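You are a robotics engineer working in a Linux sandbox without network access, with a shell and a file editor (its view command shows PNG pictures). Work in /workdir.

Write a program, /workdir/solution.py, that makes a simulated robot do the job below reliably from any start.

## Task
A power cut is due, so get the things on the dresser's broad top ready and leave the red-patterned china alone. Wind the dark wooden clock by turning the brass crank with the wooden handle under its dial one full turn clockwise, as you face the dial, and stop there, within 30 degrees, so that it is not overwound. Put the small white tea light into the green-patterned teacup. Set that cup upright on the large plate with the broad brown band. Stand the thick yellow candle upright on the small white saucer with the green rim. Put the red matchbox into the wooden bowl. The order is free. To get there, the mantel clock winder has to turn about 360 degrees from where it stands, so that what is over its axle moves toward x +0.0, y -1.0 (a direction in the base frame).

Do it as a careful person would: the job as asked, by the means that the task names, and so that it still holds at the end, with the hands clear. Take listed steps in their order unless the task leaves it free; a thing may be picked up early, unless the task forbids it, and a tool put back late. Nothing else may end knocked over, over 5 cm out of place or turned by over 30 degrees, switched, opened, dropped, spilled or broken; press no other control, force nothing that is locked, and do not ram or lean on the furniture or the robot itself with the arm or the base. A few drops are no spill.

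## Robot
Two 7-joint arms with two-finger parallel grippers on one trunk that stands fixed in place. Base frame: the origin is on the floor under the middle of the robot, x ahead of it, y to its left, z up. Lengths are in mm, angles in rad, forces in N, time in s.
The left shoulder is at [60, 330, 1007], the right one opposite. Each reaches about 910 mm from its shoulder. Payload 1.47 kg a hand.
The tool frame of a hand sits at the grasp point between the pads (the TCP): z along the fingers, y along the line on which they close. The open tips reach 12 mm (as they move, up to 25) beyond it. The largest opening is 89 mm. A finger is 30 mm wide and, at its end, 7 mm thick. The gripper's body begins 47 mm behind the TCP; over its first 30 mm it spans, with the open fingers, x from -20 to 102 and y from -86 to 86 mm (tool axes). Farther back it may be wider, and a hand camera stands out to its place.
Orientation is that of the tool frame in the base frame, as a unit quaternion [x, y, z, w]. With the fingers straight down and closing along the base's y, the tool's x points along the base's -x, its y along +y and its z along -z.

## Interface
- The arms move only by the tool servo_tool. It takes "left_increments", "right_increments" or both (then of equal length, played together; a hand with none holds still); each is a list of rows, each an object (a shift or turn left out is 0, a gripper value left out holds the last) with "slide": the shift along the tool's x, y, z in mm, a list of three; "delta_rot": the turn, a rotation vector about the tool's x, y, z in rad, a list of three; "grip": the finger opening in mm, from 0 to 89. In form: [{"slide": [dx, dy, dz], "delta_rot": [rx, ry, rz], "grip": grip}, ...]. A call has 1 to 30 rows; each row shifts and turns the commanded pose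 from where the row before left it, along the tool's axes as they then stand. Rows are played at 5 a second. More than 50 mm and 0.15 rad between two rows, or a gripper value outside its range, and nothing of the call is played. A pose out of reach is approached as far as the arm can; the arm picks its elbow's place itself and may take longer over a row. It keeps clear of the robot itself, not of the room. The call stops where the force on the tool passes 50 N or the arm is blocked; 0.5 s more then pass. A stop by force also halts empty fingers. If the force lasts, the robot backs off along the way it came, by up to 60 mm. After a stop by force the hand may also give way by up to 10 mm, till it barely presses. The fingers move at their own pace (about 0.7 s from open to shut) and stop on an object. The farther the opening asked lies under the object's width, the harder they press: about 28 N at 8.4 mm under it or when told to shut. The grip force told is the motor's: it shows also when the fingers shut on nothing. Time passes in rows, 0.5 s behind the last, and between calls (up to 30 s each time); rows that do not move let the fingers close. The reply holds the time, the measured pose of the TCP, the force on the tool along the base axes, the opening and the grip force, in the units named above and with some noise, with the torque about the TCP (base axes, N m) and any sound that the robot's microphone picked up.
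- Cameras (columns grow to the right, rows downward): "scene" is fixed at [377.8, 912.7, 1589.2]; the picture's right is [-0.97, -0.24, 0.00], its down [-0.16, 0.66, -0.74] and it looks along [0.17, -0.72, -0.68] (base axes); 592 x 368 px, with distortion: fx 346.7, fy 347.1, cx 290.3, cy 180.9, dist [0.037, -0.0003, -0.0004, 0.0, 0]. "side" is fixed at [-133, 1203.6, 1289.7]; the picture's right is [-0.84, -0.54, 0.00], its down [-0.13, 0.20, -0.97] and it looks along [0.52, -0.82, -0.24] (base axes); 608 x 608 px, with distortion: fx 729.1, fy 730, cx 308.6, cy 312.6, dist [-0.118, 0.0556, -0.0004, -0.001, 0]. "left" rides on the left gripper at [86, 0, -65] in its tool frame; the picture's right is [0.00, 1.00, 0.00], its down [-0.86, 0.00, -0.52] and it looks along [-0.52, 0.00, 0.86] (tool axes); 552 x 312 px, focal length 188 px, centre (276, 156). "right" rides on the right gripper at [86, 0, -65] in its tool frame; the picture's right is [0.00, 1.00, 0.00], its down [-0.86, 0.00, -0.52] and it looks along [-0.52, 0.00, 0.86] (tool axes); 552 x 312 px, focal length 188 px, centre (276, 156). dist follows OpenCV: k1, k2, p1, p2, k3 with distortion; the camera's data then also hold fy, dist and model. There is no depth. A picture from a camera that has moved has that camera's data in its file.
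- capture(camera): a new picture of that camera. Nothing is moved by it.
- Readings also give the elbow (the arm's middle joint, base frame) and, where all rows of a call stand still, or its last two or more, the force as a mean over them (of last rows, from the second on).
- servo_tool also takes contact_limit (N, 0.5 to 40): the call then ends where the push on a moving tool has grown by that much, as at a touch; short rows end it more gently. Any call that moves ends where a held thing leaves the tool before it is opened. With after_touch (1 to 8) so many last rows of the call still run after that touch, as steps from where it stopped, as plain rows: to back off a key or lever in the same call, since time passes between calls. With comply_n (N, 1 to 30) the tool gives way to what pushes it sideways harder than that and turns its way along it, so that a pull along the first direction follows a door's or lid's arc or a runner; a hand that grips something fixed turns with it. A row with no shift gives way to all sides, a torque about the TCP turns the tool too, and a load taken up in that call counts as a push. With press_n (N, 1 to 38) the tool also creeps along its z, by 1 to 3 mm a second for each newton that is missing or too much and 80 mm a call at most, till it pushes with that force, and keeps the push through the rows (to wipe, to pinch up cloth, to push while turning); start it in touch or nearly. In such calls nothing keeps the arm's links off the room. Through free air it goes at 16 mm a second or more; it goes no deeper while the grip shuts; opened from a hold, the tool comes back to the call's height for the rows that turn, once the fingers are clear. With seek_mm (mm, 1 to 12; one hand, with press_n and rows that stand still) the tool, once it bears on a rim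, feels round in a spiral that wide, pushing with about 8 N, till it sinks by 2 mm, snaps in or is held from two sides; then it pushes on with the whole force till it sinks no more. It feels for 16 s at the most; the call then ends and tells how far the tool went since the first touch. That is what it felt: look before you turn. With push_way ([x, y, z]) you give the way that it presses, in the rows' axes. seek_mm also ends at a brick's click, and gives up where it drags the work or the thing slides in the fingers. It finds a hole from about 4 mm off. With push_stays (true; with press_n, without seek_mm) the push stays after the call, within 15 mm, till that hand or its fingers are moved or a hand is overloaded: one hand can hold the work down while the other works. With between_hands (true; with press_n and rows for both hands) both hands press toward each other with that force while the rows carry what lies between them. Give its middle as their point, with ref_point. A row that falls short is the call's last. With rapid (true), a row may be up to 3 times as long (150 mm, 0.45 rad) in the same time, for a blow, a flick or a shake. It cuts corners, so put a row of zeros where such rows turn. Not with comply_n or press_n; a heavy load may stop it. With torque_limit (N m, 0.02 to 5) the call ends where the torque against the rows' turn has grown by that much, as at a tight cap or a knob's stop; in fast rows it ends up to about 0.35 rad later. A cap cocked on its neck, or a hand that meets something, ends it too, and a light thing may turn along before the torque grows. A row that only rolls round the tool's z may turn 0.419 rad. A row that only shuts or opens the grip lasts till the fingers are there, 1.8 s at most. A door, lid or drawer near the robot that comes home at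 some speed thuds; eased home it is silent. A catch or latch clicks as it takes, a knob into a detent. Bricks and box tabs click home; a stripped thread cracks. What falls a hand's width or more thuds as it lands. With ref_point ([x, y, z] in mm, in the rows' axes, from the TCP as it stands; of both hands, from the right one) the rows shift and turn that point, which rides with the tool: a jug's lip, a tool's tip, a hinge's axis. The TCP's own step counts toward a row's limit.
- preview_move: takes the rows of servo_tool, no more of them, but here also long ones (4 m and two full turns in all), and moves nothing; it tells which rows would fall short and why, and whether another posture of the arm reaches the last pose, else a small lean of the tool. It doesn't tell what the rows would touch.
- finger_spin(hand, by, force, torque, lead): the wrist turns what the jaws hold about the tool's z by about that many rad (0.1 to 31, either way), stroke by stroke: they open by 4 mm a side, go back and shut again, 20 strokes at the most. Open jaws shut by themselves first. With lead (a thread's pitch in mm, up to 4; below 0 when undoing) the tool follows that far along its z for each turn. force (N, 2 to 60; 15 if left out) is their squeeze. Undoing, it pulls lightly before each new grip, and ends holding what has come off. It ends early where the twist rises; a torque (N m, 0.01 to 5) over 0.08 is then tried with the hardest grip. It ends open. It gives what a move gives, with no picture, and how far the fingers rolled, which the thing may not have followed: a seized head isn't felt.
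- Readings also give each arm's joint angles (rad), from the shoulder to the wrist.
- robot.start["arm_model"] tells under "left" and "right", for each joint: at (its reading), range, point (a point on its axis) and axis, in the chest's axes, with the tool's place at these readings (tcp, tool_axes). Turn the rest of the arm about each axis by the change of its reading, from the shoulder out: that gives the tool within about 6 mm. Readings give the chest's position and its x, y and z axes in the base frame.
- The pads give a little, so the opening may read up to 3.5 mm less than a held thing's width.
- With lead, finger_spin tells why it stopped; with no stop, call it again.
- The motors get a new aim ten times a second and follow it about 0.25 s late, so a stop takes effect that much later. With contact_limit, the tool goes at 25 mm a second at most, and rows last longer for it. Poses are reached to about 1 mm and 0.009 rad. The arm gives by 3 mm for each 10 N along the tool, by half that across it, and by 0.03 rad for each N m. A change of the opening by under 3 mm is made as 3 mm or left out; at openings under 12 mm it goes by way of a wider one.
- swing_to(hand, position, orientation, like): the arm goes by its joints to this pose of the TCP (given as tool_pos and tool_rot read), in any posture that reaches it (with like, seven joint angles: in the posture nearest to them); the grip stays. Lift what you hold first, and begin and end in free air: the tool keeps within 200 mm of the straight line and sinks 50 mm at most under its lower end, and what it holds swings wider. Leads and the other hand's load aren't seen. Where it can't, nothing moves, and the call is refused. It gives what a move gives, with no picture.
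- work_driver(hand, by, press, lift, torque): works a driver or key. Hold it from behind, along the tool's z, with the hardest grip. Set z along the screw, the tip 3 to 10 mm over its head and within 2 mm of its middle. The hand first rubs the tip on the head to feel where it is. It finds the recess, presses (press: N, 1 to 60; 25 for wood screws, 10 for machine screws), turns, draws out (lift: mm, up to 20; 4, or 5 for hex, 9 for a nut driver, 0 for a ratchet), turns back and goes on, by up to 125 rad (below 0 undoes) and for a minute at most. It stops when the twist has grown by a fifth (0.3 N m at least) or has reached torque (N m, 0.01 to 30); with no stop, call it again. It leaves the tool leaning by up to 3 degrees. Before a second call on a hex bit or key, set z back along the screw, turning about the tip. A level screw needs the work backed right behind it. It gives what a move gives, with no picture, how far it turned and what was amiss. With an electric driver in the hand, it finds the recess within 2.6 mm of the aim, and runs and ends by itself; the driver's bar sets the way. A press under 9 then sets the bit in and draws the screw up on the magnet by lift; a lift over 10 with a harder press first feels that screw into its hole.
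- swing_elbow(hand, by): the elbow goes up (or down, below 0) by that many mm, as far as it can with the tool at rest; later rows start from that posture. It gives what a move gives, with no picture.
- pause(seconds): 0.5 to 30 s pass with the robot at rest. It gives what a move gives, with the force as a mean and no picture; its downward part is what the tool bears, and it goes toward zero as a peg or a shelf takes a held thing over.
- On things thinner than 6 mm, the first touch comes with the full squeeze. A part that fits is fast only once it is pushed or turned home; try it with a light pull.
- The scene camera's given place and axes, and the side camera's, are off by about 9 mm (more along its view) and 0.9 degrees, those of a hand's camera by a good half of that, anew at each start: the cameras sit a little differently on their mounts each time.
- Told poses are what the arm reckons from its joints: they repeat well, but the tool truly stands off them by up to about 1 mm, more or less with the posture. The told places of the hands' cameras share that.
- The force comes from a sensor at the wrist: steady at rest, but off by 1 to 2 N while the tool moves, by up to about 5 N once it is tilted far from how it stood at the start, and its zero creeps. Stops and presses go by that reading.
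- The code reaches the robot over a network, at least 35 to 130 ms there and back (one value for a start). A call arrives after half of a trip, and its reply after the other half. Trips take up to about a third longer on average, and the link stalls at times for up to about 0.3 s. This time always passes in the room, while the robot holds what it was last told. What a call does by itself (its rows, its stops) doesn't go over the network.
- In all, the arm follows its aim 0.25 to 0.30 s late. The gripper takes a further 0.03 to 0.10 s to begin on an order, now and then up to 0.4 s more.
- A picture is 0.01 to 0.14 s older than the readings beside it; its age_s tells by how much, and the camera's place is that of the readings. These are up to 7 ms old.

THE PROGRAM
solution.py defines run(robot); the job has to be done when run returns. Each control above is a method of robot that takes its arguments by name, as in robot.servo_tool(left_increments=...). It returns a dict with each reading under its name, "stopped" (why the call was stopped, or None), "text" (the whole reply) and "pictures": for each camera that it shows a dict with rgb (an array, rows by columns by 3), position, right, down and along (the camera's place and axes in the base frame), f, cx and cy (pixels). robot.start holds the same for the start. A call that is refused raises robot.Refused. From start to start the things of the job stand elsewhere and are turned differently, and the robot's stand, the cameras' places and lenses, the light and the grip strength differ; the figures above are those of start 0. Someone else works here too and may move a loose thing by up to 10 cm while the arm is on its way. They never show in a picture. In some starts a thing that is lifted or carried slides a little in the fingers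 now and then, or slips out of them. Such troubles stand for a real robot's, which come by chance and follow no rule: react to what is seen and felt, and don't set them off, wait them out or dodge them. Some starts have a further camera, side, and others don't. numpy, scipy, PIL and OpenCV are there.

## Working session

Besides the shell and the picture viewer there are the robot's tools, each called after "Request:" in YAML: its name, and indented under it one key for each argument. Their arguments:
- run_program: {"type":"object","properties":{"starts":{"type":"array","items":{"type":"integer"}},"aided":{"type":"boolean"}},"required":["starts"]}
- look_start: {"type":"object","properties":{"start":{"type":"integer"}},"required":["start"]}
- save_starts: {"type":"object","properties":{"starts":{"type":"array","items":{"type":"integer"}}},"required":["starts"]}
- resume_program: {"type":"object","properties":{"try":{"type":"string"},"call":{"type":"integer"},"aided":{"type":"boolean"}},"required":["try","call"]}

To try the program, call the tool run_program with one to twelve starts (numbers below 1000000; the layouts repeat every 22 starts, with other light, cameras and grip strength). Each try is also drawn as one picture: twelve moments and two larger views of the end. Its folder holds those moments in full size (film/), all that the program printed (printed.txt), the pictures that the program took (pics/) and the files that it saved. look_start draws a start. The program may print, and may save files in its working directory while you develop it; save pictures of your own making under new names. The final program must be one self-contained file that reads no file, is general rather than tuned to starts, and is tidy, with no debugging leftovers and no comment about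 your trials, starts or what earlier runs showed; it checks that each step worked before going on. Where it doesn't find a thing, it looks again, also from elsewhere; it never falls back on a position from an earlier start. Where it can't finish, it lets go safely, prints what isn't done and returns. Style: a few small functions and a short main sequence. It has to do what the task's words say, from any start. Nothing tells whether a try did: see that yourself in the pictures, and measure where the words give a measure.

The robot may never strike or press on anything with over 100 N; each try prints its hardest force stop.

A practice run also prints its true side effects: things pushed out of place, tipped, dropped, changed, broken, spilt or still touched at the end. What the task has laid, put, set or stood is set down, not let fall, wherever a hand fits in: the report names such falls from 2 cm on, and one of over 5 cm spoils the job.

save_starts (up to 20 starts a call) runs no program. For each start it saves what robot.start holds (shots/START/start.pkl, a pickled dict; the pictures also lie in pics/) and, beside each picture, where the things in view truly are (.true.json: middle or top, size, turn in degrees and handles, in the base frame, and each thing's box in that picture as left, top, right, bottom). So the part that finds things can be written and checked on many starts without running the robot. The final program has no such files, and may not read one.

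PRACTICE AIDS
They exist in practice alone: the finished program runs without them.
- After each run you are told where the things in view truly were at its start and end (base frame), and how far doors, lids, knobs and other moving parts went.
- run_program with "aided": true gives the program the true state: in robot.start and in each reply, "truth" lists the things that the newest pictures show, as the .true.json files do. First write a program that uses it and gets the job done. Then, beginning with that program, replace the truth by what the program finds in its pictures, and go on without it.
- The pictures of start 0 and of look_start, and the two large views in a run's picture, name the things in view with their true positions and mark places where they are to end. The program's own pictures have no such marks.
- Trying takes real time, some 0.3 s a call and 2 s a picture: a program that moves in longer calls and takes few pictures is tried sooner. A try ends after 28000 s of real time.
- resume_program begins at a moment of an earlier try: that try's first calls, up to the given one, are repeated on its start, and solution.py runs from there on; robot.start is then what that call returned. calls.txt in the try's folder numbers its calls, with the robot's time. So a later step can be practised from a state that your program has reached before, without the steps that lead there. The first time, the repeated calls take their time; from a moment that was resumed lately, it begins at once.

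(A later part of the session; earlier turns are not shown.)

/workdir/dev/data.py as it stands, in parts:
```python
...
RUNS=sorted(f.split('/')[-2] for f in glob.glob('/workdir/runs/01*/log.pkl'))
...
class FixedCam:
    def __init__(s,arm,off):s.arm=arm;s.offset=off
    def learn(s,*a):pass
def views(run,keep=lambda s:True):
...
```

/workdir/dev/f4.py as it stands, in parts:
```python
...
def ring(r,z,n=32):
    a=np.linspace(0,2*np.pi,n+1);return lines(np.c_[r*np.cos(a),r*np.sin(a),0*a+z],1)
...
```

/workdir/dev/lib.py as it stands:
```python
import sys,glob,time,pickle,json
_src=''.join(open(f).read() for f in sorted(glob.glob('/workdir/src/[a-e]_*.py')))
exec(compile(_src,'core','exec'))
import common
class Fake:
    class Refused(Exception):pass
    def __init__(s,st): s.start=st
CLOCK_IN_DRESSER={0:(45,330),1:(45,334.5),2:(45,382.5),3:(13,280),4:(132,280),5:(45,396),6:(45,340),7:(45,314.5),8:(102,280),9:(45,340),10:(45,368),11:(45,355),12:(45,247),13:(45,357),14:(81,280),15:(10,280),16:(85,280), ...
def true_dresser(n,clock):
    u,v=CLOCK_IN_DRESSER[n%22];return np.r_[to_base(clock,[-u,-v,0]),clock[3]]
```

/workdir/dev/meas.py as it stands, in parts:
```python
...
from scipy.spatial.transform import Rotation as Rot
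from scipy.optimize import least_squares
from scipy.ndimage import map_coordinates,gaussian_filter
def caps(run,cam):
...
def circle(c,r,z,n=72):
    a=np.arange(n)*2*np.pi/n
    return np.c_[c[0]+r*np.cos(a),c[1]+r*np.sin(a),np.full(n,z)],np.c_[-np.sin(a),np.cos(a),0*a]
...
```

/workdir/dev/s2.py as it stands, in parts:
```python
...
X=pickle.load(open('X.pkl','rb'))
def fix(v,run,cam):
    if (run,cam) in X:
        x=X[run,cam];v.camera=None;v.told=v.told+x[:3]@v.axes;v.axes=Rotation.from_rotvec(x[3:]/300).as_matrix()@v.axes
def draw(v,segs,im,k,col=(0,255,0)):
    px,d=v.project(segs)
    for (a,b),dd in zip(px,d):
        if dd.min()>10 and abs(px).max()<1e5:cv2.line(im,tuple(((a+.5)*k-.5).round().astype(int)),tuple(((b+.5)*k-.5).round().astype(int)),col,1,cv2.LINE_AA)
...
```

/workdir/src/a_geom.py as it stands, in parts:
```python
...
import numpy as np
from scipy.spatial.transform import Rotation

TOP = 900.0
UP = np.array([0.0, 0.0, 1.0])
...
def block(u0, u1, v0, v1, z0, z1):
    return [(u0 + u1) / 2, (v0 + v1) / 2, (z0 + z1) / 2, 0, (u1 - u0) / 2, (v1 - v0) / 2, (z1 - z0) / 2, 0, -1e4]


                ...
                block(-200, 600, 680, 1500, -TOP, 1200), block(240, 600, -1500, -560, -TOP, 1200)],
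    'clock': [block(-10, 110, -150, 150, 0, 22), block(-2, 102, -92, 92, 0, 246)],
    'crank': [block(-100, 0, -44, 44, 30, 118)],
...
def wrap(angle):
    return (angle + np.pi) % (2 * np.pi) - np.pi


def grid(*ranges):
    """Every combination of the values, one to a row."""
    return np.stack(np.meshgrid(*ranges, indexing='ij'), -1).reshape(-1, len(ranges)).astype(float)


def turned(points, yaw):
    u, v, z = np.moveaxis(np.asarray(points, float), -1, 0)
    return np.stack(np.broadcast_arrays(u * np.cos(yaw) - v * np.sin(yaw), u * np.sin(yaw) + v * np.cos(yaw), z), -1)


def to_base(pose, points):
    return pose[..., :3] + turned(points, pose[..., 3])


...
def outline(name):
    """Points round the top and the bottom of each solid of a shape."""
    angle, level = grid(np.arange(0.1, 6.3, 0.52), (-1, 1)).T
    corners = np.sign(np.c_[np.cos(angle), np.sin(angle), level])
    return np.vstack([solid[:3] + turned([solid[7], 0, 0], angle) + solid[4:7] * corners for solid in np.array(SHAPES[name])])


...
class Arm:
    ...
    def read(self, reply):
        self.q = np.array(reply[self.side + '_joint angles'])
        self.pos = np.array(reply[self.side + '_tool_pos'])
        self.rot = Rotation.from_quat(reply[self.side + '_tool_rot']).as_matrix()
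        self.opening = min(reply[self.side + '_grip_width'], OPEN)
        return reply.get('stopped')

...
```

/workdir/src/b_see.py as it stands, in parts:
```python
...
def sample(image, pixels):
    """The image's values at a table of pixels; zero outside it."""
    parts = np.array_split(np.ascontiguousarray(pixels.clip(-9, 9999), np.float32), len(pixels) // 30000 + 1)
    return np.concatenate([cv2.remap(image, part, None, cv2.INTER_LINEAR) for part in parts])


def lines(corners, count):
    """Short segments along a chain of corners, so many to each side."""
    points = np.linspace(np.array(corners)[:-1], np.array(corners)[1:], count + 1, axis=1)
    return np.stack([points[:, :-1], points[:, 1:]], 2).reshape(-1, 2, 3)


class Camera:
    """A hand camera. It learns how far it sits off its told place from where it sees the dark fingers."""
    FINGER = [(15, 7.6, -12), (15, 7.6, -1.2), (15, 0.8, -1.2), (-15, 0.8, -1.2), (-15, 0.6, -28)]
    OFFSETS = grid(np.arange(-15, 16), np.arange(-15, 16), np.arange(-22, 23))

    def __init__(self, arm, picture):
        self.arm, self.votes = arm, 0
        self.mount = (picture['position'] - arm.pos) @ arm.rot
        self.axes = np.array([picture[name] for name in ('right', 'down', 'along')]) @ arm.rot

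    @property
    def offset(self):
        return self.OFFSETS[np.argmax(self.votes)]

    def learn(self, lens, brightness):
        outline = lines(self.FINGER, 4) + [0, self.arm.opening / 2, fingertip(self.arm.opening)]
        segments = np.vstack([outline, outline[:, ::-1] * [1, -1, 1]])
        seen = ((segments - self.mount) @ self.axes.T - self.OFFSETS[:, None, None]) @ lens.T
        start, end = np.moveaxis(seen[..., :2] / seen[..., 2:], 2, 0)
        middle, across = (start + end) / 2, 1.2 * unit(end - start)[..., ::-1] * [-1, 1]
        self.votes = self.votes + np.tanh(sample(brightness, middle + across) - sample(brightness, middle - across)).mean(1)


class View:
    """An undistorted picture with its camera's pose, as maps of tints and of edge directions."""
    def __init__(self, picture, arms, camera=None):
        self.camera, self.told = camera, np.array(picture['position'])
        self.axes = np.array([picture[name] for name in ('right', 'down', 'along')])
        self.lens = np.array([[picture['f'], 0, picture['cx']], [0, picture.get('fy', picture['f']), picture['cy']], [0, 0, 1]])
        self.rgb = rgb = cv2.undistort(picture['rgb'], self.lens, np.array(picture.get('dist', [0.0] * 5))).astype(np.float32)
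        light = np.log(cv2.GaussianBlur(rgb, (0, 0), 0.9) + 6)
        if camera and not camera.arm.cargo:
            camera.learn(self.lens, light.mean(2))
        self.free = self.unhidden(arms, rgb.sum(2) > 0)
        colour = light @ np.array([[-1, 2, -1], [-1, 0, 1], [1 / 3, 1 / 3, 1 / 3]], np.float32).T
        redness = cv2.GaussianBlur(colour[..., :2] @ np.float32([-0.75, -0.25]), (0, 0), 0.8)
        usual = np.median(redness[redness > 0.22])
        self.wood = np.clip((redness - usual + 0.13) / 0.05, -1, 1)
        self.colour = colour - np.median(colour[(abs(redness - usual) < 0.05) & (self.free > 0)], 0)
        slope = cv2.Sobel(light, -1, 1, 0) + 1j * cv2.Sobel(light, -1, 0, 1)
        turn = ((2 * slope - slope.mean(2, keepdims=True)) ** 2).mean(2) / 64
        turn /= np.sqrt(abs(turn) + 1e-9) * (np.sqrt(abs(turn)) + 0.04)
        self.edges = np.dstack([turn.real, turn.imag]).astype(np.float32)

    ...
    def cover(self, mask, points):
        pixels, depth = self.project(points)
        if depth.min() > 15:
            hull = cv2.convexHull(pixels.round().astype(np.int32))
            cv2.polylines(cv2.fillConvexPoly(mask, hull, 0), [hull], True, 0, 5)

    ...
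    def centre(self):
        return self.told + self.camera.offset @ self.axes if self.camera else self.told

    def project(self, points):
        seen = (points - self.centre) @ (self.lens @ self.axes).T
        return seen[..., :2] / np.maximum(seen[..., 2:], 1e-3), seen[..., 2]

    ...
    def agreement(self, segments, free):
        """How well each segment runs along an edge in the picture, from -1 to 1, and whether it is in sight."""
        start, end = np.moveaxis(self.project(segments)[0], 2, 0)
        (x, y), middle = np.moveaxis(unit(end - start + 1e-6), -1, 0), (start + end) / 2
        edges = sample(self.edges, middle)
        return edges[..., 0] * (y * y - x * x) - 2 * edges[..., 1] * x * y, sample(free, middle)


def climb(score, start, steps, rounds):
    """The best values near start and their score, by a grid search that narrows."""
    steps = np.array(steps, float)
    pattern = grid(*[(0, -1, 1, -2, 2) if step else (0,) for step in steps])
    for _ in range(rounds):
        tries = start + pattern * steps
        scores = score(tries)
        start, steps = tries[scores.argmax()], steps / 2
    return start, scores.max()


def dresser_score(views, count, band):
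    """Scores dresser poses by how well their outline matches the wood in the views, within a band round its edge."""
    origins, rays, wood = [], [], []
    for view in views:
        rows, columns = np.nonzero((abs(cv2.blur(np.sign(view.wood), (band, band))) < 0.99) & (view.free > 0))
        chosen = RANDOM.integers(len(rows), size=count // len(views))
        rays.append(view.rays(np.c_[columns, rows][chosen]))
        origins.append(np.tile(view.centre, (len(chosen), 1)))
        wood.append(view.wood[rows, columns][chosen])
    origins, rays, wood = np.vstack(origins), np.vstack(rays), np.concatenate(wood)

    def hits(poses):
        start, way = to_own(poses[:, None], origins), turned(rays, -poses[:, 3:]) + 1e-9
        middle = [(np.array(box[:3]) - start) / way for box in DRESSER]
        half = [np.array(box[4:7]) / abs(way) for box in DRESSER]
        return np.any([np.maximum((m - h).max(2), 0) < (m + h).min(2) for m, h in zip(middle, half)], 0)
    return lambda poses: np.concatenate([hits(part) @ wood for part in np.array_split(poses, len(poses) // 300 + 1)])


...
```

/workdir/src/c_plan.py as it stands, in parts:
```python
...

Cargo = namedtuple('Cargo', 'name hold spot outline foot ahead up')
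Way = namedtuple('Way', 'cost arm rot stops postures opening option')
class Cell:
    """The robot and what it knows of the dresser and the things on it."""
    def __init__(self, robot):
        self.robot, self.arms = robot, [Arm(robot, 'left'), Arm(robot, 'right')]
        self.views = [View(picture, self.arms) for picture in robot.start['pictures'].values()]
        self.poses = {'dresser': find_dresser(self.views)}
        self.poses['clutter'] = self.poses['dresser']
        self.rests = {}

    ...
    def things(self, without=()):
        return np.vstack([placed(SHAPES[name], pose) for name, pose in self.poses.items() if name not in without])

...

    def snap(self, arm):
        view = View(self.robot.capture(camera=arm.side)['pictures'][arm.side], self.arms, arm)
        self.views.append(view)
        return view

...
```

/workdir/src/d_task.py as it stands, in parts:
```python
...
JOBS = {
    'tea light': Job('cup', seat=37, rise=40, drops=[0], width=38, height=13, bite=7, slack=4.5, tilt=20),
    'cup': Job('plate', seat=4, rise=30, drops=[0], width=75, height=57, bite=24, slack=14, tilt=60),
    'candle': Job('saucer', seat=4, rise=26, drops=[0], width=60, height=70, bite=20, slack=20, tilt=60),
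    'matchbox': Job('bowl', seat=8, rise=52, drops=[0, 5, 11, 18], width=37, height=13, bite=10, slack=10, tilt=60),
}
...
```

View /tmp/a.png

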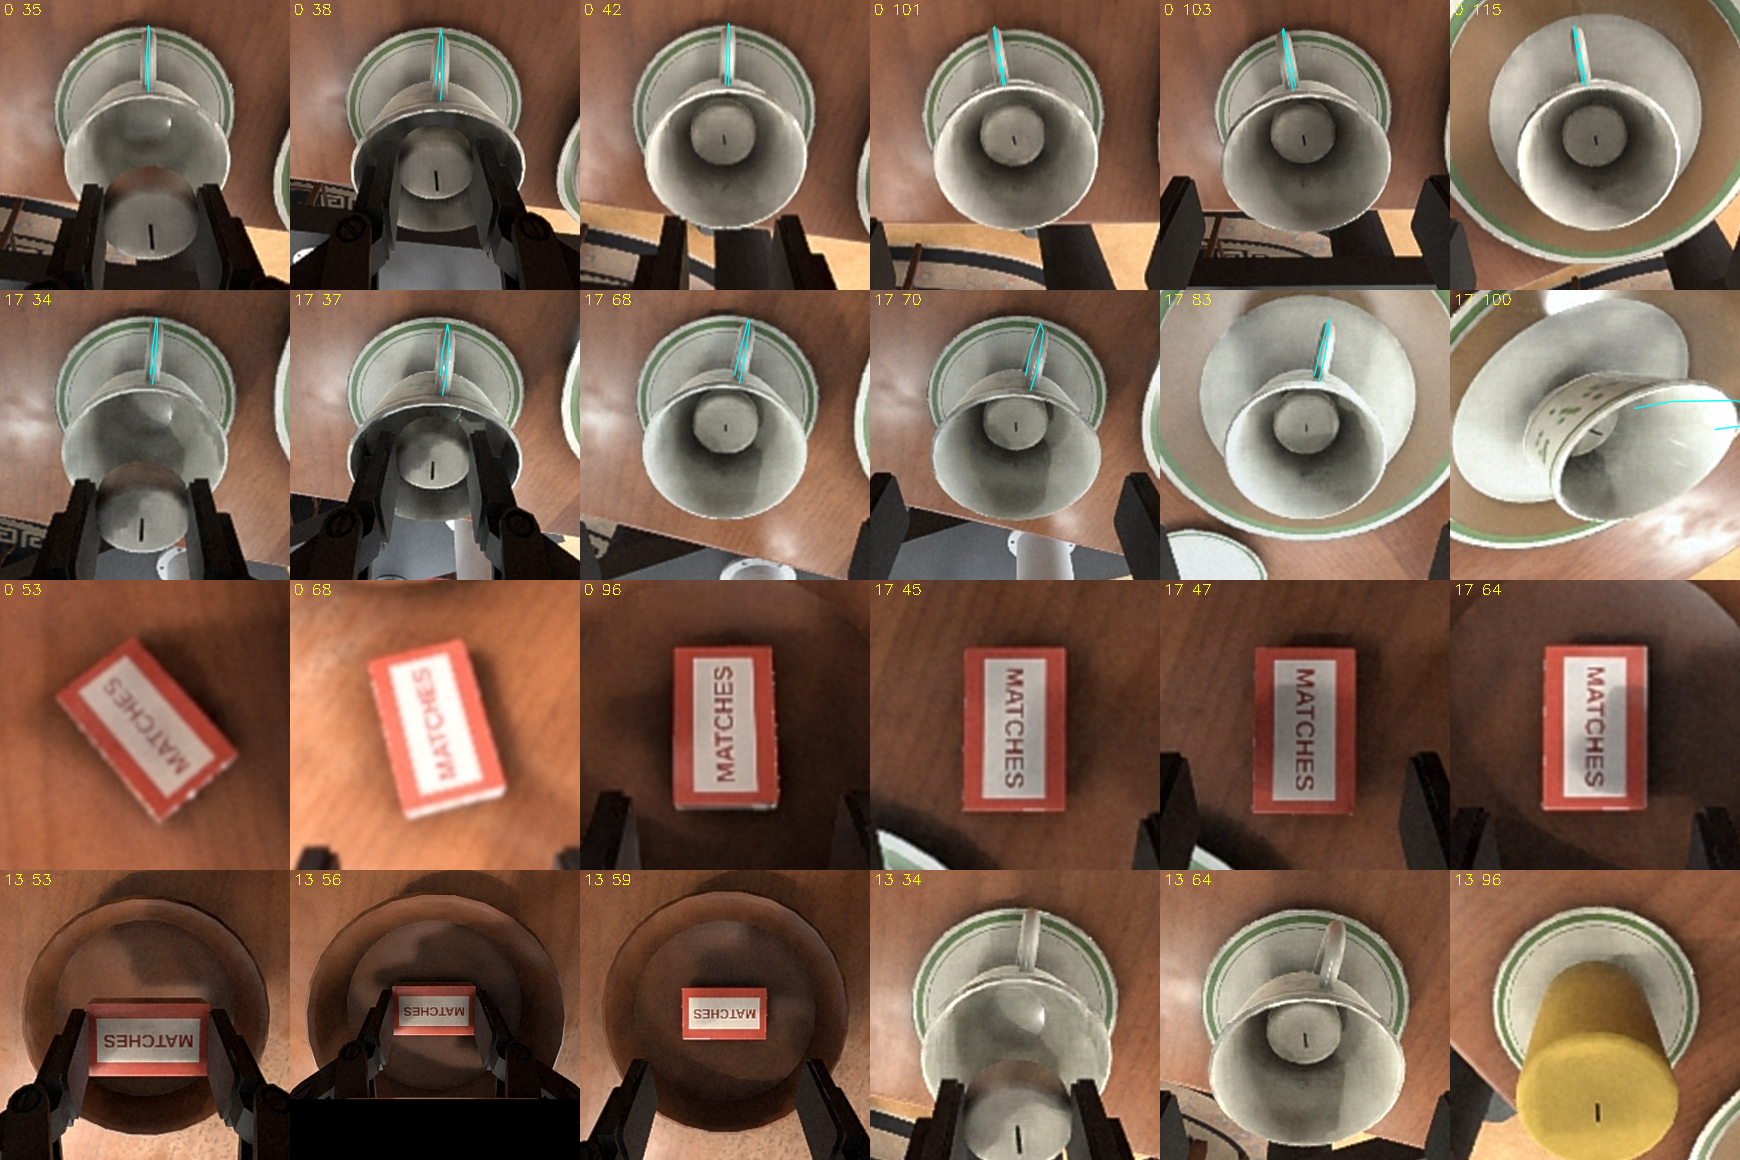

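```bash
cd /workdir; python - <<'E'
s=open('src/b_see.py').read()
a=s.index("def dresser_score")
new='''def ring(radius, z, count=24, arc=np.pi):
    """Points round an upright axis, within an arc either way from the side that faces the camera."""
    return turned([-radius, 0, z], np.linspace(-arc, arc, count + 1))


def oblong(half_u, half_v, z, u=0):
    return lines([(u + a * half_u, b * half_v, z) for a, b in ((1, 1), (1, -1), (-1, -1), (-1, 1), (1, 1))], 5)


def arch(radius, u, count=16, arc=np.pi):
    """Points round the axis of the clock's dial, within an arc either way from the top."""
    return ring(radius, 0, count, arc)[:, ::-1] * [1, 1, -1] + [u, 0, 162]


def look(edges, **spots):
    """How a thing looks: segments along its edges, and points with the bounds of their colours."""
    segments = np.vstack([lines(edge, 1) if np.ndim(edge) == 2 else edge for edge in edges])
    bounds = np.repeat([COLOURS[colour] for colour in spots], [len(np.vstack(points)) for points in spots.values()], 0)
    return segments, np.vstack(sum(spots.values(), [])), bounds.astype(np.float32)


# Bounds of yellowness, paleness and brightness, each as a log ratio to that of the dresser's wood.
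COLOURS = {
    'white': [(-0.05, 0.40, -0.6), (0.45, 1.10, 9)], 'tan': [(0.07, -0.25, -0.6), (0.38, 0.50, 9)],
    'yellow': [(0.36, -1.20, -0.9), (1.50, 0.42, 9)], 'red': [(-1.50, -0.90, -0.9), (-0.22, 0.55, 9)],
    'wood': [(-0.18, -0.50, -1.4), (0.09, 0.45, 9)], 'dark': [(-0.50, -0.10, -9), (0.10, 1.00, -0.35)],
}
LOOKS = {
    'clock': look([oblong(60, 150, 22, 50), lines([(-10, -150, 0), (-10, 150, 0)], 8), arch(68.5, 0, 24)] +
                  [arch(88, u, 12, 1.5) - [0, 0, 6] for u in (0, 100)],
                  dark=[grid((15, 50, 85), (-130, 130), [22]), grid((20, 80), (-70, 0, 70), (60, 200))], wood=[grid((-30, 50), (-175, 175), [0])]),
    'plate': look([ring(105.8, 13.4), ring(99, 12), ring(66.5, 6.7)], white=[ring(25, 7, 5), ring(55, 7, 8)], tan=[ring(80, 10, 12)]),
    'bowl': look([ring(75, 47.5, 36), ring(69, 11, 12, 1.5) * [-1, 1, 1]], wood=[ring(55, 45, 12)]),
    'vase': look([lines([(0, v, 10), (0, v, 60)], 4) for v in (-32, 32)] + [ring(25, 126, 10)],
                 white=[ring(18, z, 4) for z in (15, 45, 75)]),
    'candle': look([ring(28.9, 89)] + [lines([(-4, v, 5), (-4, v, 85)], 6) for v in (-30, 30)],
                   yellow=[ring(22, z, 6) for z in (5, 45, 85)]),
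    'cup': look([ring(38.8, 56.5, 32)], white=[ring(32, 56, 10), ring(18, 15, 6)]),
    'saucer': look([ring(56.4, 7.3, 32), ring(50, 7, 16)], white=[ring(42, 6, 12)], wood=[ring(66, 0, 8)]),
    'matchbox': look([oblong(30, 18.5, 16), oblong(24, 11, 16)], red=[oblong(27, 15, 16)[:, 0]], white=[grid((-16, 0, 16), (-7, 7), [16])]),
    'tea light': look([ring(18.7, 15, 20)], white=[ring(12, 14, 8)], wood=[ring(32, 8, 8)]),
    'handle': look([lines([(41, v, 51), (52, v, 53), (61, v, 48)], 3) for v in (-3.5, 3.5)], white=[grid((46, 52, 58), [0], [50])]),
}
TURNING = {'clock': 0.1, 'matchbox': 0.26, 'handle': 0.05}


def fit(name, poses, views, masks):
    """How well a thing at each pose explains what is free in the views: up to 1 for its edges and 1 for its colours."""
    segments, spots, bounds = LOOKS[name]
    sums = np.zeros((2, 2, len(poses)))
    for view, free in zip(views, masks):
        away = poses[:, :2] - view.centre[:2]
        facing_poses = poses if name in TURNING else np.c_[poses[:, :3], np.arctan2(away[:, 1], away[:, 0])]
        edges = view.agreement(to_base(facing_poses[:, None, None], segments), free)
        colours = view.likeness(to_base(facing_poses[:, None], spots), bounds, free)
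        sums += [[(value * seen).mean(1), seen.mean(1)] for value, seen in (edges, colours)]
    return (sums[:, 0] / (sums[:, 1] + 0.15)).sum(0)


'''
s=s[:a]+new+s[a:]
a=s.index("\n\ndef climb")
s=s[:a]+'''
    def likeness(self, spots, bounds, free):
        """How well the colour at each spot keeps within its bounds, from -1 to 1, and whether it is in sight."""
        pixels = self.project(spots)[0]
        colour = sample(self.colour, pixels)
        return (np.minimum(colour - bounds[:, 0], bounds[:, 1] - colour).min(2) / 0.05).clip(-1, 1), sample(free, pixels)
'''+s[a:]
open('src/b_see.py','w').write(s)
E
cd dev; cat > s5.py <<'E'
from s2 import *
C={}
for run in RUNS:
    for s in views(run,lambda s:s['own'] and s['i']>0):
        v=s['v'];fix(v,run,s['cam']);T=s['T']
        for name,(segs,spots,b) in LOOKS.items():
            n='cup' if name=='handle' else name
            if n==s['held'] or n not in T:continue
            p=T[n].copy()
            if name not in TURNING:p[3]=np.arctan2(*(p[:2]-v.centre[:2])[::-1])
            free=v.free.copy()
            for o in T:
                if o not in(n,'crank') and T[o][2]+outline(o)[:,2].max()>p[2]+outline(n)[:,2].max():v.cover(free,to_base(T[o],outline(o)))
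            px,d=v.project(to_base(p,spots)[None]);f=sample(free,px)[0]>.9
            if not(40<d.mean()<520):continue
            col=sample(v.colour,px)[0]
            for k in np.flatnonzero(f):
                cn=[c for c in COLOURS if np.allclose(COLOURS[c],b[k])][0];C.setdefault((name,cn),[]).append(col[k])
for k,c in sorted(C.items()):
    c=np.array(c);b=np.array(COLOURS[k[1]]);print(k,len(c),np.percentile(c,[3,15,50,85,97],axis=0).T.round(2).tolist(),round(((c>b[0])&(c<b[1])).all(1).mean(),2))
E
time python s5.py
```

```text
('bowl', 'wood') 1137 [[-0.18, -0.08, -0.03, 0.03, 0.17], [-0.3, -0.15, -0.0, 0.26, 0.64], [-1.39, -0.77, -0.33, 0.01, 1.16]] 0.87
('candle', 'yellow') 2549 [[0.44, 0.54, 0.6, 0.65, 0.7], [-0.5, -0.37, -0.16, -0.02, 0.1], [-0.6, -0.18, 0.4, 0.78, 1.1]] 0.99
('clock', 'dark') 1947 [[-0.31, -0.23, -0.09, 0.15, 0.39], [-0.19, -0.02, 0.29, 0.6, 0.69], [-0.89, -0.68, -0.29, 0.85, 1.42]] 0.41
('clock', 'wood') 664 [[-0.15, -0.02, 0.01, 0.11, 0.31], [-0.13, -0.05, 0.06, 0.31, 0.62], [-0.43, -0.08, 0.24, 0.66, 1.22]] 0.78
('cup', 'white') 2770 [[0.14, 0.16, 0.18, 0.2, 0.24], [0.42, 0.5, 0.59, 0.71, 0.77], [-0.37, -0.05, 0.41, 0.93, 1.21]] 0.97
('handle', 'white') 467 [[0.04, 0.1, 0.15, 0.17, 0.18], [0.31, 0.5, 0.59, 0.69, 0.75], [0.11, 0.32, 0.63, 0.95, 1.13]] 0.96
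('matchbox', 'red') 1641 [[-0.58, -0.55, -0.43, -0.18, -0.0], [-0.28, -0.22, -0.03, 0.31, 0.57], [-0.26, 0.03, 0.34, 0.65, 0.9]] 0.81
('matchbox', 'white') 490 [[-0.17, 0.0, 0.08, 0.11, 0.13], [0.41, 0.6, 0.69, 0.75, 0.81], [0.49, 0.7, 0.9, 1.09, 1.24]] 0.95
('plate', 'tan') 1775 [[0.11, 0.13, 0.17, 0.21, 0.24], [-0.01, 0.08, 0.22, 0.44, 0.61], [-0.26, -0.06, 0.27, 0.6, 0.92]] 0.91
('plate', 'white') 1747 [[0.11, 0.14, 0.16, 0.17, 0.19], [0.53, 0.58, 0.64, 0.75, 0.79], [0.44, 0.64, 0.88, 1.17, 1.37]] 1.0
('saucer', 'white') 912 [[0.12, 0.16, 0.18, 0.19, 0.21], [0.5, 0.55, 0.62, 0.7, 0.78], [0.31, 0.48, 0.82, 1.07, 1.47]] 1.0
('saucer', 'wood') 1305 [[-0.03, -0.02, 0.0, 0.06, 0.23], [-0.08, -0.02, 0.09, 0.41, 0.64], [-0.4, -0.16, 0.18, 0.59, 0.89]] 0.85
('tea light', 'white') 892 [[0.12, 0.14, 0.15, 0.17, 0.18], [0.54, 0.6, 0.68, 0.73, 0.78], [0.42, 0.83, 1.04, 1.22, 1.35]] 1.0
('tea light', 'wood') 858 [[-0.03, -0.02, 0.01, 0.04, 0.2], [-0.09, -0.02, 0.05, 0.2, 0.33], [-0.22, -0.02, 0.26, 0.55, 0.79]] 0.88
('vase', 'white') 1396 [[-0.29, 0.01, 0.12, 0.18, 0.28], [-0.05, 0.44, 0.66, 0.78, 0.86], [-0.82, 0.15, 0.91, 1.18, 1.65]] 0.84
real	0m23.071s
user	0m22.572s
sys	0m0.773s
```

```bash
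cd /workdir; python - <<'E'
s=open('src/b_see.py').read()
s=s.replace("""dark=[grid((15, 50, 85), (-130, 130), [22]), grid((20, 80), (-70, 0, 70), (60, 200))], wood=[grid((-30, 50), (-175, 175), [0])]),""",
"""dark=[grid((10, 50), (-130, 130), [22])] + [arch(88, u, 4, 1.2) - [0, 0, 6] for u in (15, 85)]),""")
s=s.replace("'dark': [(-0.50, -0.10, -9), (0.10, 1.00, -0.35)]","'dark': [(-0.50, 0, -9), (0.03, 1.00, 0)]")
a=s.index("def dresser_score")
s=s[:a]+'''def search(score, poses, steps):
    """The best pose and its score: the best few of many rough poses, well apart, are each refined."""
    scores = np.concatenate([score(part) for part in np.array_split(poses, len(poses) // 2000 + 1)])
    found = []
    for _ in range(4):
        start = poses[scores.argmax()]
        found.append(climb(score, start, np.divide(steps, 2), 4))
        scores[(abs(poses - start) <= 2.5 * np.array(steps) + [0, 0, 99, 0]).all(1)] = -np.inf
    return max(found, key=lambda each: each[1])


'''+s[a:]
open('src/b_see.py','w').write(s)
s=open('src/c_plan.py').read()
s=s.replace("""        self.views = [View(picture, self.arms) for picture in robot.start['pictures'].values()]
""","""        self.cameras = {arm.side: Camera(arm, robot.start['pictures'][arm.side]) for arm in self.arms}
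        self.views = [View(picture, self.arms, self.cameras.get(name)) for name, picture in robot.start['pictures'].items()]
""").replace("['pictures'][arm.side], self.arms, arm)","['pictures'][arm.side], self.arms, self.cameras[arm.side])")
s=s.replace('''    def snap(self, arm):''','''    def sight(self, view, name):
        """The part of a view in which a thing would not be hidden by the arms or by taller things."""
        free = view.free.copy()
        for other, pose in self.poses.items():
            if other in LOOKS and outline(other)[:, 2].max() > outline(name)[:, 2].max():
                view.cover(free, to_base(pose, outline(other)))
        return free

    def seated(self, name, poses):
        """The poses at the height of what lies under them."""
        poses = np.array(poses)
        poses[..., 2] = TOP
        for dish, (radius, floor) in DISHES.items():
            if dish in self.poses and name in JOBS and dish != name:
                poses[..., 2] += floor * (np.linalg.norm((poses - self.poses[dish])[..., :2], axis=-1) < radius)
        return poses

    def locate(self, name, views, reach=None):
        """The pose that best explains the views and its score, within reach of the last one or else anywhere."""
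        masks, dresser = [self.sight(view, name) for view in views], self.poses['dresser']
        step = np.clip((min(view.centre[2] for view in views) - TOP) / 60, 2.5, 8) * (2 if name == 'clock' else 1)
        places = to_base(dresser, grid(np.arange(0, 530, step), np.arange(-500, 500, step), [0]))
        if reach:
            places = places[np.linalg.norm((places - self.poses[name][:3])[:, :2], axis=1) < reach]
        yaws = dresser[3] + YAWS.get(name, np.zeros(1))
        poses = np.c_[np.repeat(places, len(yaws), 0), np.tile(yaws, len(places))]
        pose, score = search(lambda poses: fit(name, self.seated(name, poses), views, masks), poses, (step, step, 0, np.ptp(yaws[:2])))
        return self.seated(name, pose), score

    def snap(self, arm):''')
s=s.replace("Cargo = namedtuple(","DISHES = {'plate': (70, 4), 'saucer': (35, 4), 'bowl': (60, 8), 'cup': (20, 5)}\nCargo = namedtuple(")
open('src/c_plan.py','w').write(s)
s=open('src/b_see.py').read()
s=s.replace("TURNING = {'clock': 0.1, 'matchbox': 0.26, 'handle': 0.05}","YAWS = {'clock': np.arange(-0.6, 0.61, 0.15), 'matchbox': np.arange(0, np.pi, 0.26), 'handle': np.arange(-np.pi, np.pi, 0.04)}").replace("name in TURNING","name in YAWS")
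open('src/b_see.py','w').write(s)
E
cd dev; cat > s6.py <<'E'
from s2 import *
import sys
names=['clock','plate','bowl','candle','vase','cup','saucer','matchbox','tea light']
for run in RUNS:
    S=views(run,lambda s:s['own'] and 0<s['i']<30)[:3];V=[s['v'] for s in S];T=S[-1]['T']
    c=Cell.__new__(Cell);c.poses={'dresser':true_dresser(int(run[9:]),T['clock'])};t=time.time();out=[]
    for n in names: c.poses[n],sc=c.locate(n,V)
    for n in names:
        c.poses[n],sc=c.locate(n,V,15);e=c.poses[n]-T[n]
        out.append(f"{n[:4]} {np.linalg.norm(e[:2]):4.1f}"+(f"/{np.degrees(wrap(2*e[3])/2):3.0f}" if n in YAWS else '')+f" {sc:.2f}")
    print(run[9:].rjust(2),' | '.join(out),round(time.time()-t),flush=True)
E
python s6.py
```

```text
 0 cloc 19.5/ -6 0.97 | plat  3.0 1.59 | bowl  5.8 1.47 | cand  3.8 1.53 | vase  6.6 1.29 | cup  5.2 1.58 | sauc  4.2 1.47 | matc  5.3/ -0 1.02 | tea   2.4 1.57 9
12 cloc 20.9/ -5 0.80 | plat  4.0 1.55 | bowl  6.7 1.41 | cand  3.0 1.48 | vase  2.9 1.37 | cup  5.1 1.55 | sauc  8.4 1.49 | matc  4.8/  1 0.89 | tea   2.4 1.70 9
13 cloc  9.4/  1 0.90 | plat  2.9 1.68 | bowl  6.5 1.34 | cand  1.7 1.54 | vase  7.1 1.37 | cup  5.8 1.63 | sauc  1.0 1.47 | matc  6.1/  0 0.91 | tea   6.2 1.49 10
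14 cloc  2.8/  1 1.00 | plat  5.0 1.60 | bowl  3.2 1.26 | cand  2.4 1.50 | vase  9.1 1.42 | cup  7.3 1.54 | sauc  3.6 1.50 | matc  4.8/ -0 1.04 | tea   2.8 1.26 8
15 cloc 18.5/  4 0.79 | plat  2.3 1.57 | bowl  4.2 1.41 | cand  1.8 1.53 | vase  5.2 1.34 | cup  4.6 1.53 | sauc  6.1 1.23 | matc  5.8/ -0 0.98 | tea   3.1 1.63 8
16 cloc  2.2/  0 1.05 | plat  4.0 1.69 | bowl  7.5 1.46 | cand  4.5 1.54 | vase  3.7 1.45 | cup  2.7 1.51 | sauc  6.4 1.51 | matc  5.7/ -1 1.14 | tea   2.2 1.43 9
17 cloc  1.5/  1 1.17 | plat  4.5 1.69 | bowl  2.9 1.36 | cand  3.5 1.58 | vase  1.2 1.43 | cup  4.5 1.51 | sauc  2.7 1.48 | matc 715.5/-18 0.30 | tea   3.8 1.69 8
18 cloc  4.2/  3 0.91 | plat  1.5 1.69 | bowl  2.6 1.47 | cand  2.7 1.49 | vase  1.7 1.37 | cup  6.1 1.59 | sauc  1.6 1.50 | matc  3.5/  1 0.89 | tea   0.8 1.68 9
19 cloc  1.8/ -1 1.00 | plat  4.5 1.72 | bowl  5.6 1.38 | cand  5.0 1.48 | vase  2.9 1.49 | cup  5.8 1.65 | sauc  1.9 1.45 | matc  4.6/ -2 1.25 | tea   5.2 1.70 8
20 cloc  2.0/  1 0.90 | plat  6.7 1.62 | bowl  9.7 1.30 | cand  9.1 1.53 | vase  5.7 1.40 | cup  7.3 1.60 | sauc  4.2 1.50 | matc 12.9/ -3 0.87 | tea   3.1 1.68 9
 8 cloc  1.5/  1 1.17 | plat  2.8 1.64 | bowl  2.4 1.33 | cand  1.2 1.58 | vase  4.3 1.51 | cup  4.4 1.61 | sauc  6.3 1.47 | matc  2.1/ -1 0.72 | tea   2.6 1.62 8
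 9 cloc 11.4/  4 0.89 | plat  5.1 1.58 | bowl 10.3 1.39 | cand  2.6 1.30 | vase 10.5 1.36 | cup  6.7 1.52 | sauc  8.4 1.45 | matc 130.2/ 21 0.39 | tea   2.1 1.57 8
```

```bash
cd /workdir/dev; cat > s7.py <<'E'
from s2 import *
import sys
out=[]
for run in('010_start17','010_start9','010_start8','010_start20'):
    S=views(run,lambda s:s['own'] and 0<s['i']<30)[:3];V=[s['v'] for s in S];T=S[-1]['T']
    c=Cell.__new__(Cell);c.poses={k:v for k,v in T.items() if k!='crank'};n='matchbox'
    M=[c.sight(v,n) for v in V]
    for v,m in zip(V,M):
        p,sc=climb(lambda p:fit(n,p,[v],[m]),T[n],(4,4,0,.1),4);print(run,(p-T[n]).round(1),sc.round(2),end=' | ')
        px,d=v.project(T[n][:3]+[0,0,16]);k=4;A=np.array([[k,0,140-k*px[0]],[0,k,140-k*px[1]]])
        im=cv2.warpAffine((v.rgb*(.5+.5*m[...,None])).astype(np.uint8),A,(280,280),flags=cv2.INTER_CUBIC)
        for a,b in v.project(to_base(T[n],LOOKS[n][0]))[0]@A[:,:2].T+A[:,2]:cv2.line(im,tuple(a.round().astype(int)),tuple(b.round().astype(int)),(0,255,255),1,cv2.LINE_AA)
        out.append(im)
    print(climb(lambda p:fit(n,p,V,M),T[n],(4,4,0,.1),4)[1])
cv2.imwrite('/tmp/a.png',np.vstack([np.hstack(out[i:i+6]) for i in (0,6)])[...,::-1])
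E
python s7.py
```

```text
010_start17 [8.  8.5 0.  0. ] 0.36 | 010_start17 [3. 8. 0. 0.] 0.58 | 010_start17 [ 1.5  5.5  0.  -0. ] 0.92 | 0.4092182253257212
010_start9 [0. 0. 0. 0.] 0.0 | 010_start9 [10.   4.5  0.   0. ] 0.64 | 010_start9 [ 1.  -2.5  0.   0. ] 1.26 | 0.45565000582709003
010_start8 [0. 0. 0. 0.] 0.0 | 010_start8 [ 3.  -0.5  0.   0. ] 0.56 | 010_start8 [-2.5 -3.   0.  -0. ] 1.27 | 0.7160787578212742
010_start20 [ -4.  -15.    0.   -0.1] 0.81 | 010_start20 [  1.5 -15.    0.   -0.1] 0.94 | 010_start20 [  2. -12.   0.   0.] 1.04 | 0.8753288926139025
```

View /tmp/a.png

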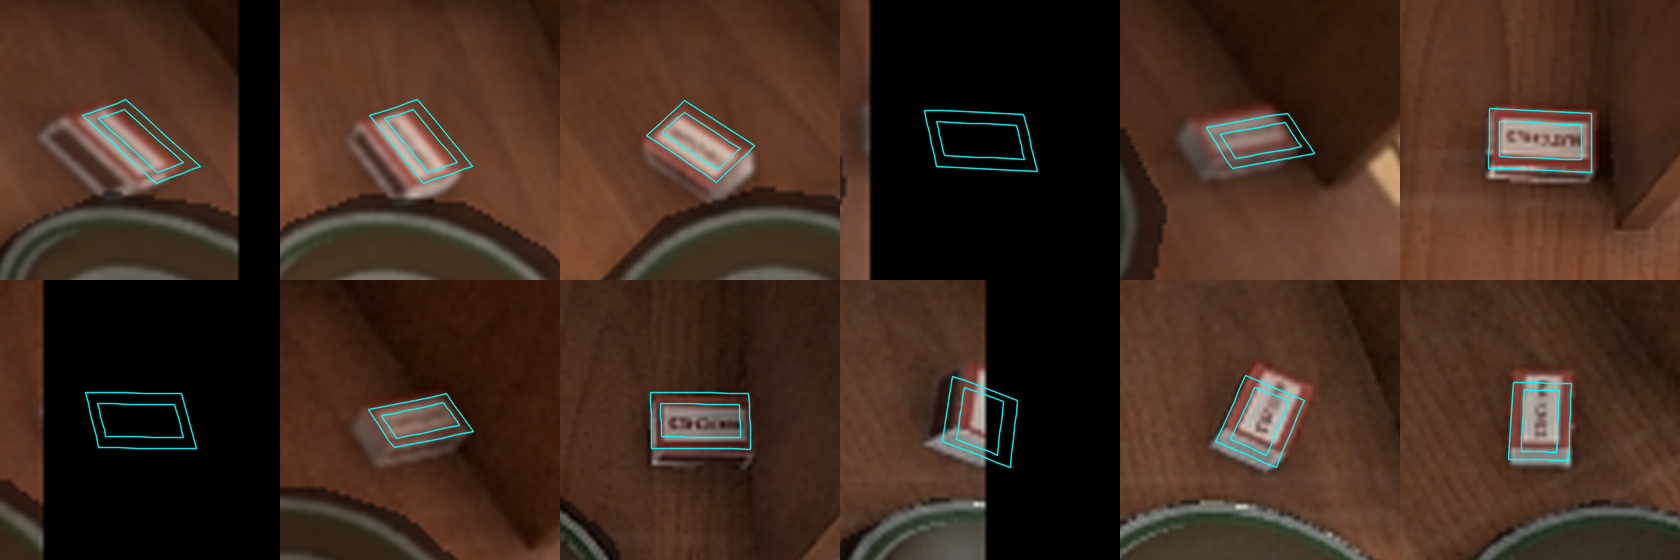

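```bash
cd /workdir; python - <<'E'
s=open('src/b_see.py').read()
s=s.replace("""    OFFSETS = grid(np.arange(-15, 16), np.arange(-15, 16), np.arange(-22, 23))
""","""    OFFSETS = grid(np.arange(-15, 16), np.arange(-15, 16), np.arange(-22, 23))
    PIVOT = np.array([0, 35, 92])
""")
s=s.replace("""        self.arm, self.votes = arm, 0
""","""        self.arm, self.votes, self.offset, self.tilt = arm, 0, np.zeros(3), np.eye(3)
""")
s=s.replace("""    @property
    def offset(self):
        return self.OFFSETS[np.argmax(self.votes)]

""","")
s=s.replace("""middle - across)).mean(1)
""","""middle - across)).mean(1)
        self.offset = self.OFFSETS[self.votes.argmax()]
""")
s=s.replace("""        self.camera, self.told = camera, np.array(picture['position'])
        self.axes = np.array(""","""        self.camera, self.told = camera, np.array(picture['position'])
        self.told_axes = np.array(""")
s=s.replace("""        return self.told + self.camera.offset @ self.axes if self.camera else self.told
""","""        if not self.camera:
            return self.told
        return self.told + Camera.PIVOT @ self.told_axes + (self.camera.offset - Camera.PIVOT) @ self.axes

    @property
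    def axes(self):
        return self.camera.tilt @ self.told_axes if self.camera else self.told_axes
""")
a=s.index("    sums = np.zeros((2, 2");b=s.index("def search")
s=s[:a]+'''    total, weights = 0, 1e-6
    for view, free in zip(views, masks):
        away = poses[:, :3] - view.centre
        faced = poses if name in YAWS else np.c_[poses[:, :3], np.arctan2(away[:, 1], away[:, 0])]
        parts = view.agreement(to_base(faced[:, None, None], segments), free), view.likeness(to_base(faced[:, None], spots), bounds, free)
        weight = parts[0][1].mean(1) * (400 / np.linalg.norm(away, axis=1)) ** 3
        total = total + weight * sum((value * seen).mean(1) / (seen.mean(1) + 0.15) for value, seen in parts)
        weights = weights + weight
    return total / weights


'''+s[b:]
open('src/b_see.py','w').write(s)
s=open('src/c_plan.py').read()
s=s.replace('''    def snap(self, arm):''','''    def calibrate(self, views):
        """Tilts the hand cameras so that all views agree on where the things stand."""
        names, sightings = [name for name in self.poses if name in LOOKS and name not in ('clock', 'vase')], []
        for index, name in enumerate(names):
            middle = LOOKS[name][0].mean((0, 1))[2] * UP
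            for view in views:
                masks = [self.sight(view, name)]
                pose, score = climb(lambda poses: fit(name, poses, [view], masks), self.poses[name], (5, 5, 0, 0), 5)
                if score > 1.15:
                    sightings.append((view, index, self.poses[name][:3] + middle, view.project(pose[:3] + middle)[0]))

        def errors(values):
            for camera, tilt in zip(self.cameras.values(), values[:6].reshape(2, 3)):
                camera.tilt = Rotation.from_rotvec(0.006 * tilt).as_matrix()
            shifts = np.c_[20 * values[6:].reshape(-1, 2), np.zeros(len(names))]
            return np.concatenate([values] + [(view.project(point + shifts[index])[0] - pixel) / 0.4 for view, index, point, pixel in sightings])
        errors(least_squares(errors, np.zeros(6 + 2 * len(names)), loss='soft_l1').x)
        self.n=len(sightings)

    def snap(self, arm):''')
open('src/c_plan.py','w').write(s)
s=open('src/a_geom.py').read()
s=s.replace("from scipy.spatial","from scipy.optimize import least_squares\nfrom scipy.spatial").replace("'clock': [block(-10, 110, -150, 150, 0, 22)","'clock': [block(-17, 113, -153, 153, 0, 22)")
open('src/a_geom.py','w').write(s)
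s=open('dev/data.py').read()
s=s.replace("    def __init__(s,arm,off):s.arm=arm;s.offset=off","    def __init__(s,arm,off):s.arm=arm;s.offset=off;s.tilt=np.eye(3)")
open('dev/data.py','w').write(s)
s=open('dev/s2.py').read()
s=s.replace("v.told=v.told+x[:3]@v.axes;v.axes=Rotation.from_rotvec(x[3:]/300).as_matrix()@v.axes","v.told=v.told+x[:3]@v.axes;v.told_axes=Rotation.from_rotvec(x[3:]/300).as_matrix()@v.axes")
open('dev/s2.py','w').write(s)
E
cd dev; cat > s6.py <<'E'
from s2 import *
import sys
names=['clock','plate','bowl','candle','vase','cup','saucer','matchbox','tea light']
E=[]
for run in RUNS:
    S=views(run,lambda s:s['own'] and s['i']<30)[:6];V=[s['v'] for s in S];T=S[-1]['T']
    c=Cell.__new__(Cell);c.poses={'dresser':true_dresser(int(run[9:]),T['clock'])};t=time.time();out=[];c.cameras={}
    for s in S:s['v'].camera=c.cameras.setdefault(s['cam'],s['v'].camera)
    for n in names: c.poses[n],sc=c.locate(n,V[2:])
    e0=[np.linalg.norm((c.poses[n]-T[n])[:2]) for n in names]
    c.calibrate(V)
    for n in names:
        c.poses[n],sc=c.locate(n,V[2:],15);e=c.poses[n]-T[n]
        out.append(f"{n[:4]} {np.linalg.norm(e[:2]):4.1f}"+(f"/{np.degrees(wrap(2*e[3])/2):3.0f}" if n in YAWS else '')+f" {sc:.2f}")
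    E.append([e0,[np.linalg.norm((c.poses[n]-T[n])[:2]) for n in names]])
    print(run[9:].rjust(2),' | '.join(out),round(time.time()-t),c.n,''.join(s['cam'][0] for s in S),flush=True)
    print('     ',*[(np.degrees(Rotation.from_matrix(cam.tilt).as_rotvec()).round(2),np.degrees(X[run,k][3:]/300).round(2) if (run,k) in X else '') for k,cam in c.cameras.items()])
print(np.median(E,0).round(1),np.max(E,0).round(1))
E
python s6.py | sed 's/array//g'
```

```text
 0 cloc  4.6/ -8 0.90 | plat  0.8 1.35 | bowl  2.6 1.33 | cand  1.0 1.45 | vase 338.1 1.17 | cup 181.1 1.10 | sauc  4.8 0.98 | matc  1.7/ -0 0.95 | tea   1.4 1.42 29 21 rlllll
      (([-0.07, -0.34,  0.47]), ([-0.22, -0.43, -0.05])) (([ 0.22, -0.33, -0.05]), ([ 0.02, -0.68, -0.19]))
12 cloc  6.7/  1 0.86 | plat  1.2 1.51 | bowl  1.5 1.29 | cand  1.5 1.39 | vase  3.5 1.25 | cup  2.1 1.38 | sauc  7.4 1.21 | matc  0.2/ -1 1.00 | tea   2.3 1.57 20 31 rlllrr
      (([ 0.45, -0.39, -0.35]), ([ 0.32, -0.5 , -0.43])) (([ 0.07, -0.39, -0.1 ]), ([-0.05, -0.29, -0.18]))
13 cloc  2.4/  1 0.93 | plat  1.6 1.59 | bowl  1.0 1.26 | cand  3.0 1.45 | vase  0.9 1.38 | cup  3.1 1.47 | sauc  4.6 1.22 | matc  1.4/  0 1.03 | tea   0.7 1.40 28 29 rlllll
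      (([ 0.24, -0.39, -0.42]), ([-0.18, -0.1 ,  0.07])) (([0.54, 0.2 , 0.05]), ([0.77, 0.34, 0.01]))
14 cloc  0.7/ -1 0.95 | plat  1.9 1.56 | bowl  1.8 1.32 | cand  0.9 1.52 | vase  3.6 1.12 | cup  3.0 1.48 | sauc  3.1 1.18 | matc  1.8/ -1 1.09 | tea   2.6 1.36 26 31 rlllrl
      (([ 0.5 , -0.37, -0.24]), ([ 0.61, -0.47, -0.16])) (([0.3 , 0.58, 0.4 ]), ([0.4 , 0.64, 0.53]))
15 cloc  5.2/ -5 0.81 | plat  0.6 1.51 | bowl  1.5 1.36 | cand  0.7 1.44 | vase  2.4 1.22 | cup  4.5 1.40 | sauc 10.3 1.01 | matc  0.9/ -0 1.11 | tea   1.5 1.48 27 27 rlllrl
      (([ 0.07, -0.07, -0.27]), ([ 0.03, -0.04, -0.29])) (([ 0.52,  0.01, -0.08]), ([ 0.35,  0.01, -0.1 ]))
16 cloc  0.3/ -1 0.99 | plat  1.5 1.55 | bowl  1.0 1.34 | cand  1.0 1.48 | vase 342.8 1.08 | cup 329.2 1.13 | sauc  1.6 1.18 | matc  2.0/  0 0.98 | tea   0.9 1.44 29 24 rlllll
      (([ 0.25, -0.22, -0.41]), '') (([-0.01,  0.17,  0.66]), ([-0.19,  0.22,  0.68]))
17 cloc  2.3/  0 1.02 | plat  2.5 1.57 | bowl  3.6 1.22 | cand  0.5 1.49 | vase  7.2 1.30 | cup  1.3 1.44 | sauc  5.0 1.20 | matc  4.4/  1 0.66 | tea   4.4 1.52 37 23 rlllll
      (([-0.41,  0.24,  0.06]), ([ 0.11,  0.3 , -0.13])) (([ 0.04, -0.49, -0.07]), '')
18 cloc  6.5/  6 0.88 | plat  1.3 1.54 | bowl  2.8 1.35 | cand  1.9 1.41 | vase  3.6 1.36 | cup  5.4 1.46 | sauc  2.3 1.26 | matc  3.3/ -0 0.88 | tea   1.4 1.56 28 25 rlllll
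      (([-0.08, -0.73, -0.51]), ([-0.19, -0.74, -0.37])) (([-0.12, -0.09, -0.48]), ([ 0.06,  0.04, -0.41]))
19 cloc  3.2/ -1 0.69 | plat  0.9 1.58 | bowl  1.6 1.26 | cand  1.6 1.44 | vase  0.6 1.41 | cup  3.9 1.46 | sauc  7.2 1.24 | matc  0.4/  0 1.17 | tea   1.9 1.56 28 26 rlrrrr
      (([0.28, 0.3 , 0.27]), ([0.53, 0.26, 0.24])) (([ 0., -0.,  0.]), '')
20 cloc  2.0/  1 0.68 | plat  1.4 1.55 | bowl  6.9 1.22 | cand  2.6 1.45 | vase  2.5 1.25 | cup  5.1 1.43 | sauc  0.3 1.22 | matc  4.8/ -1 1.00 | tea   0.6 1.56 35 21 rlllll
      (([ 0.81, -0.15,  0.07]), ([-0.16, -0.75, -0.22])) (([ 0.51,  0.37, -0.21]), '')
 8 cloc  2.1/  0 1.16 | plat  2.1 1.53 | bowl  0.6 1.20 | cand  2.4 1.50 | vase 342.8 1.02 | cup 33.6 1.14 | sauc  7.8 1.12 | matc 517.5/-27 0.99 | tea   1.9 1.54 20 23 rlllrr
      (([-0.1 , -0.14,  0.38]), ([-0.28, -0.12,  0.34])) (([ 0.41, -0.48,  0.18]), '')
 9 cloc  9.8/  0 0.86 | plat  1.2 1.56 | bowl  1.9 1.31 | cand  0.4 1.47 | vase  6.3 1.03 | cup  4.0 1.47 | sauc  4.4 1.24 | matc  0.6/ -0 1.10 | tea   1.8 1.57 20 32 rlllrr
      (([0.1 , 0.25, 0.13]), ([0.05, 0.29, 0.12])) (([ 0.39, -0.66, -0.76]), '')
[[1.8 3.2 6.2 2.7 5.7 8.  4.1 5.2 2.3]
 [2.8 1.4 1.7 1.3 3.6 4.3 4.7 1.7 1.7]] [[ 13.    6.9  10.    8.8 346.9 327.3   8.9 517.9   4.3]
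 [  9.8   2.5   6.9   3.  342.8 329.2  10.3 517.5   4.4]]
```

```bash
cd /workdir/dev; cat > s7.py <<'E'
from s2 import *
import sys
out=[]
for run in('010_start0','010_start15','010_start18','010_start9'):
    S=views(run,lambda s:s['own'] and 0<s['i']<30)[:4];V=[s['v'] for s in S];T=S[-1]['T']
    for s in S:fix(s['v'],run,s['cam'])
    c=Cell.__new__(Cell);c.poses={k:v for k,v in T.items() if k!='crank'};n='clock'
    M=[c.sight(v,n) for v in V]
    p,sc=climb(lambda p:fit(n,p,V,M),T[n],(1,1,0,.01),4);print(run,(p-T[n]).round(2),sc.round(2),[fit(n,T[n][None],[v],[m]).round(2) for v,m in zip(V,M)])
    for v in (V[0],V[1],V[3]):
        im=(255*(v.rgb/255)**.7).astype(np.uint8);sg=to_base(T[n],LOOKS[n][0]);a,f=v.agreement(sg[None],v.free)
        for g,aa in zip(sg,a[0]):draw(v,g[None],im,1,(0,255,0) if aa>.3 else (255,0,0) if aa<-.1 else (0,100,255))
        sp=to_base(T[n],LOOKS[n][1]);l,f=v.likeness(sp[None],LOOKS[n][2],v.free)
        for q,ll in zip(v.project(sp)[0],l[0]):
            if abs(q).max()<1e4:cv2.circle(im,tuple(q.round().astype(int)),2,(0,255,0) if ll>0 else (255,0,0),-1)
        out.append(im)
cv2.imwrite('/tmp/a.png',np.vstack([np.hstack(out[i:i+3]) for i in (0,3,6,9)])[...,::-1])
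E
python s7.py | sed 's/array//g'
```

```text
010_start0 [-1.38  1.    0.   -0.02] 0.91 [([0.89]), ([0.7]), ([0.74]), ([0.76])]
010_start15 [-0.75 -0.75  0.    0.  ] 0.76 [([0.41]), ([0.68]), ([0.92]), ([0.92])]
010_start18 [-1.25  2.12  0.    0.04] 0.84 [([0.7]), ([0.95]), ([0.04]), ([0.73])]
010_start9 [-0.25  1.75  0.   -0.02] 0.85 [([0.63]), ([0.65]), ([0.83]), ([0.93])]
```

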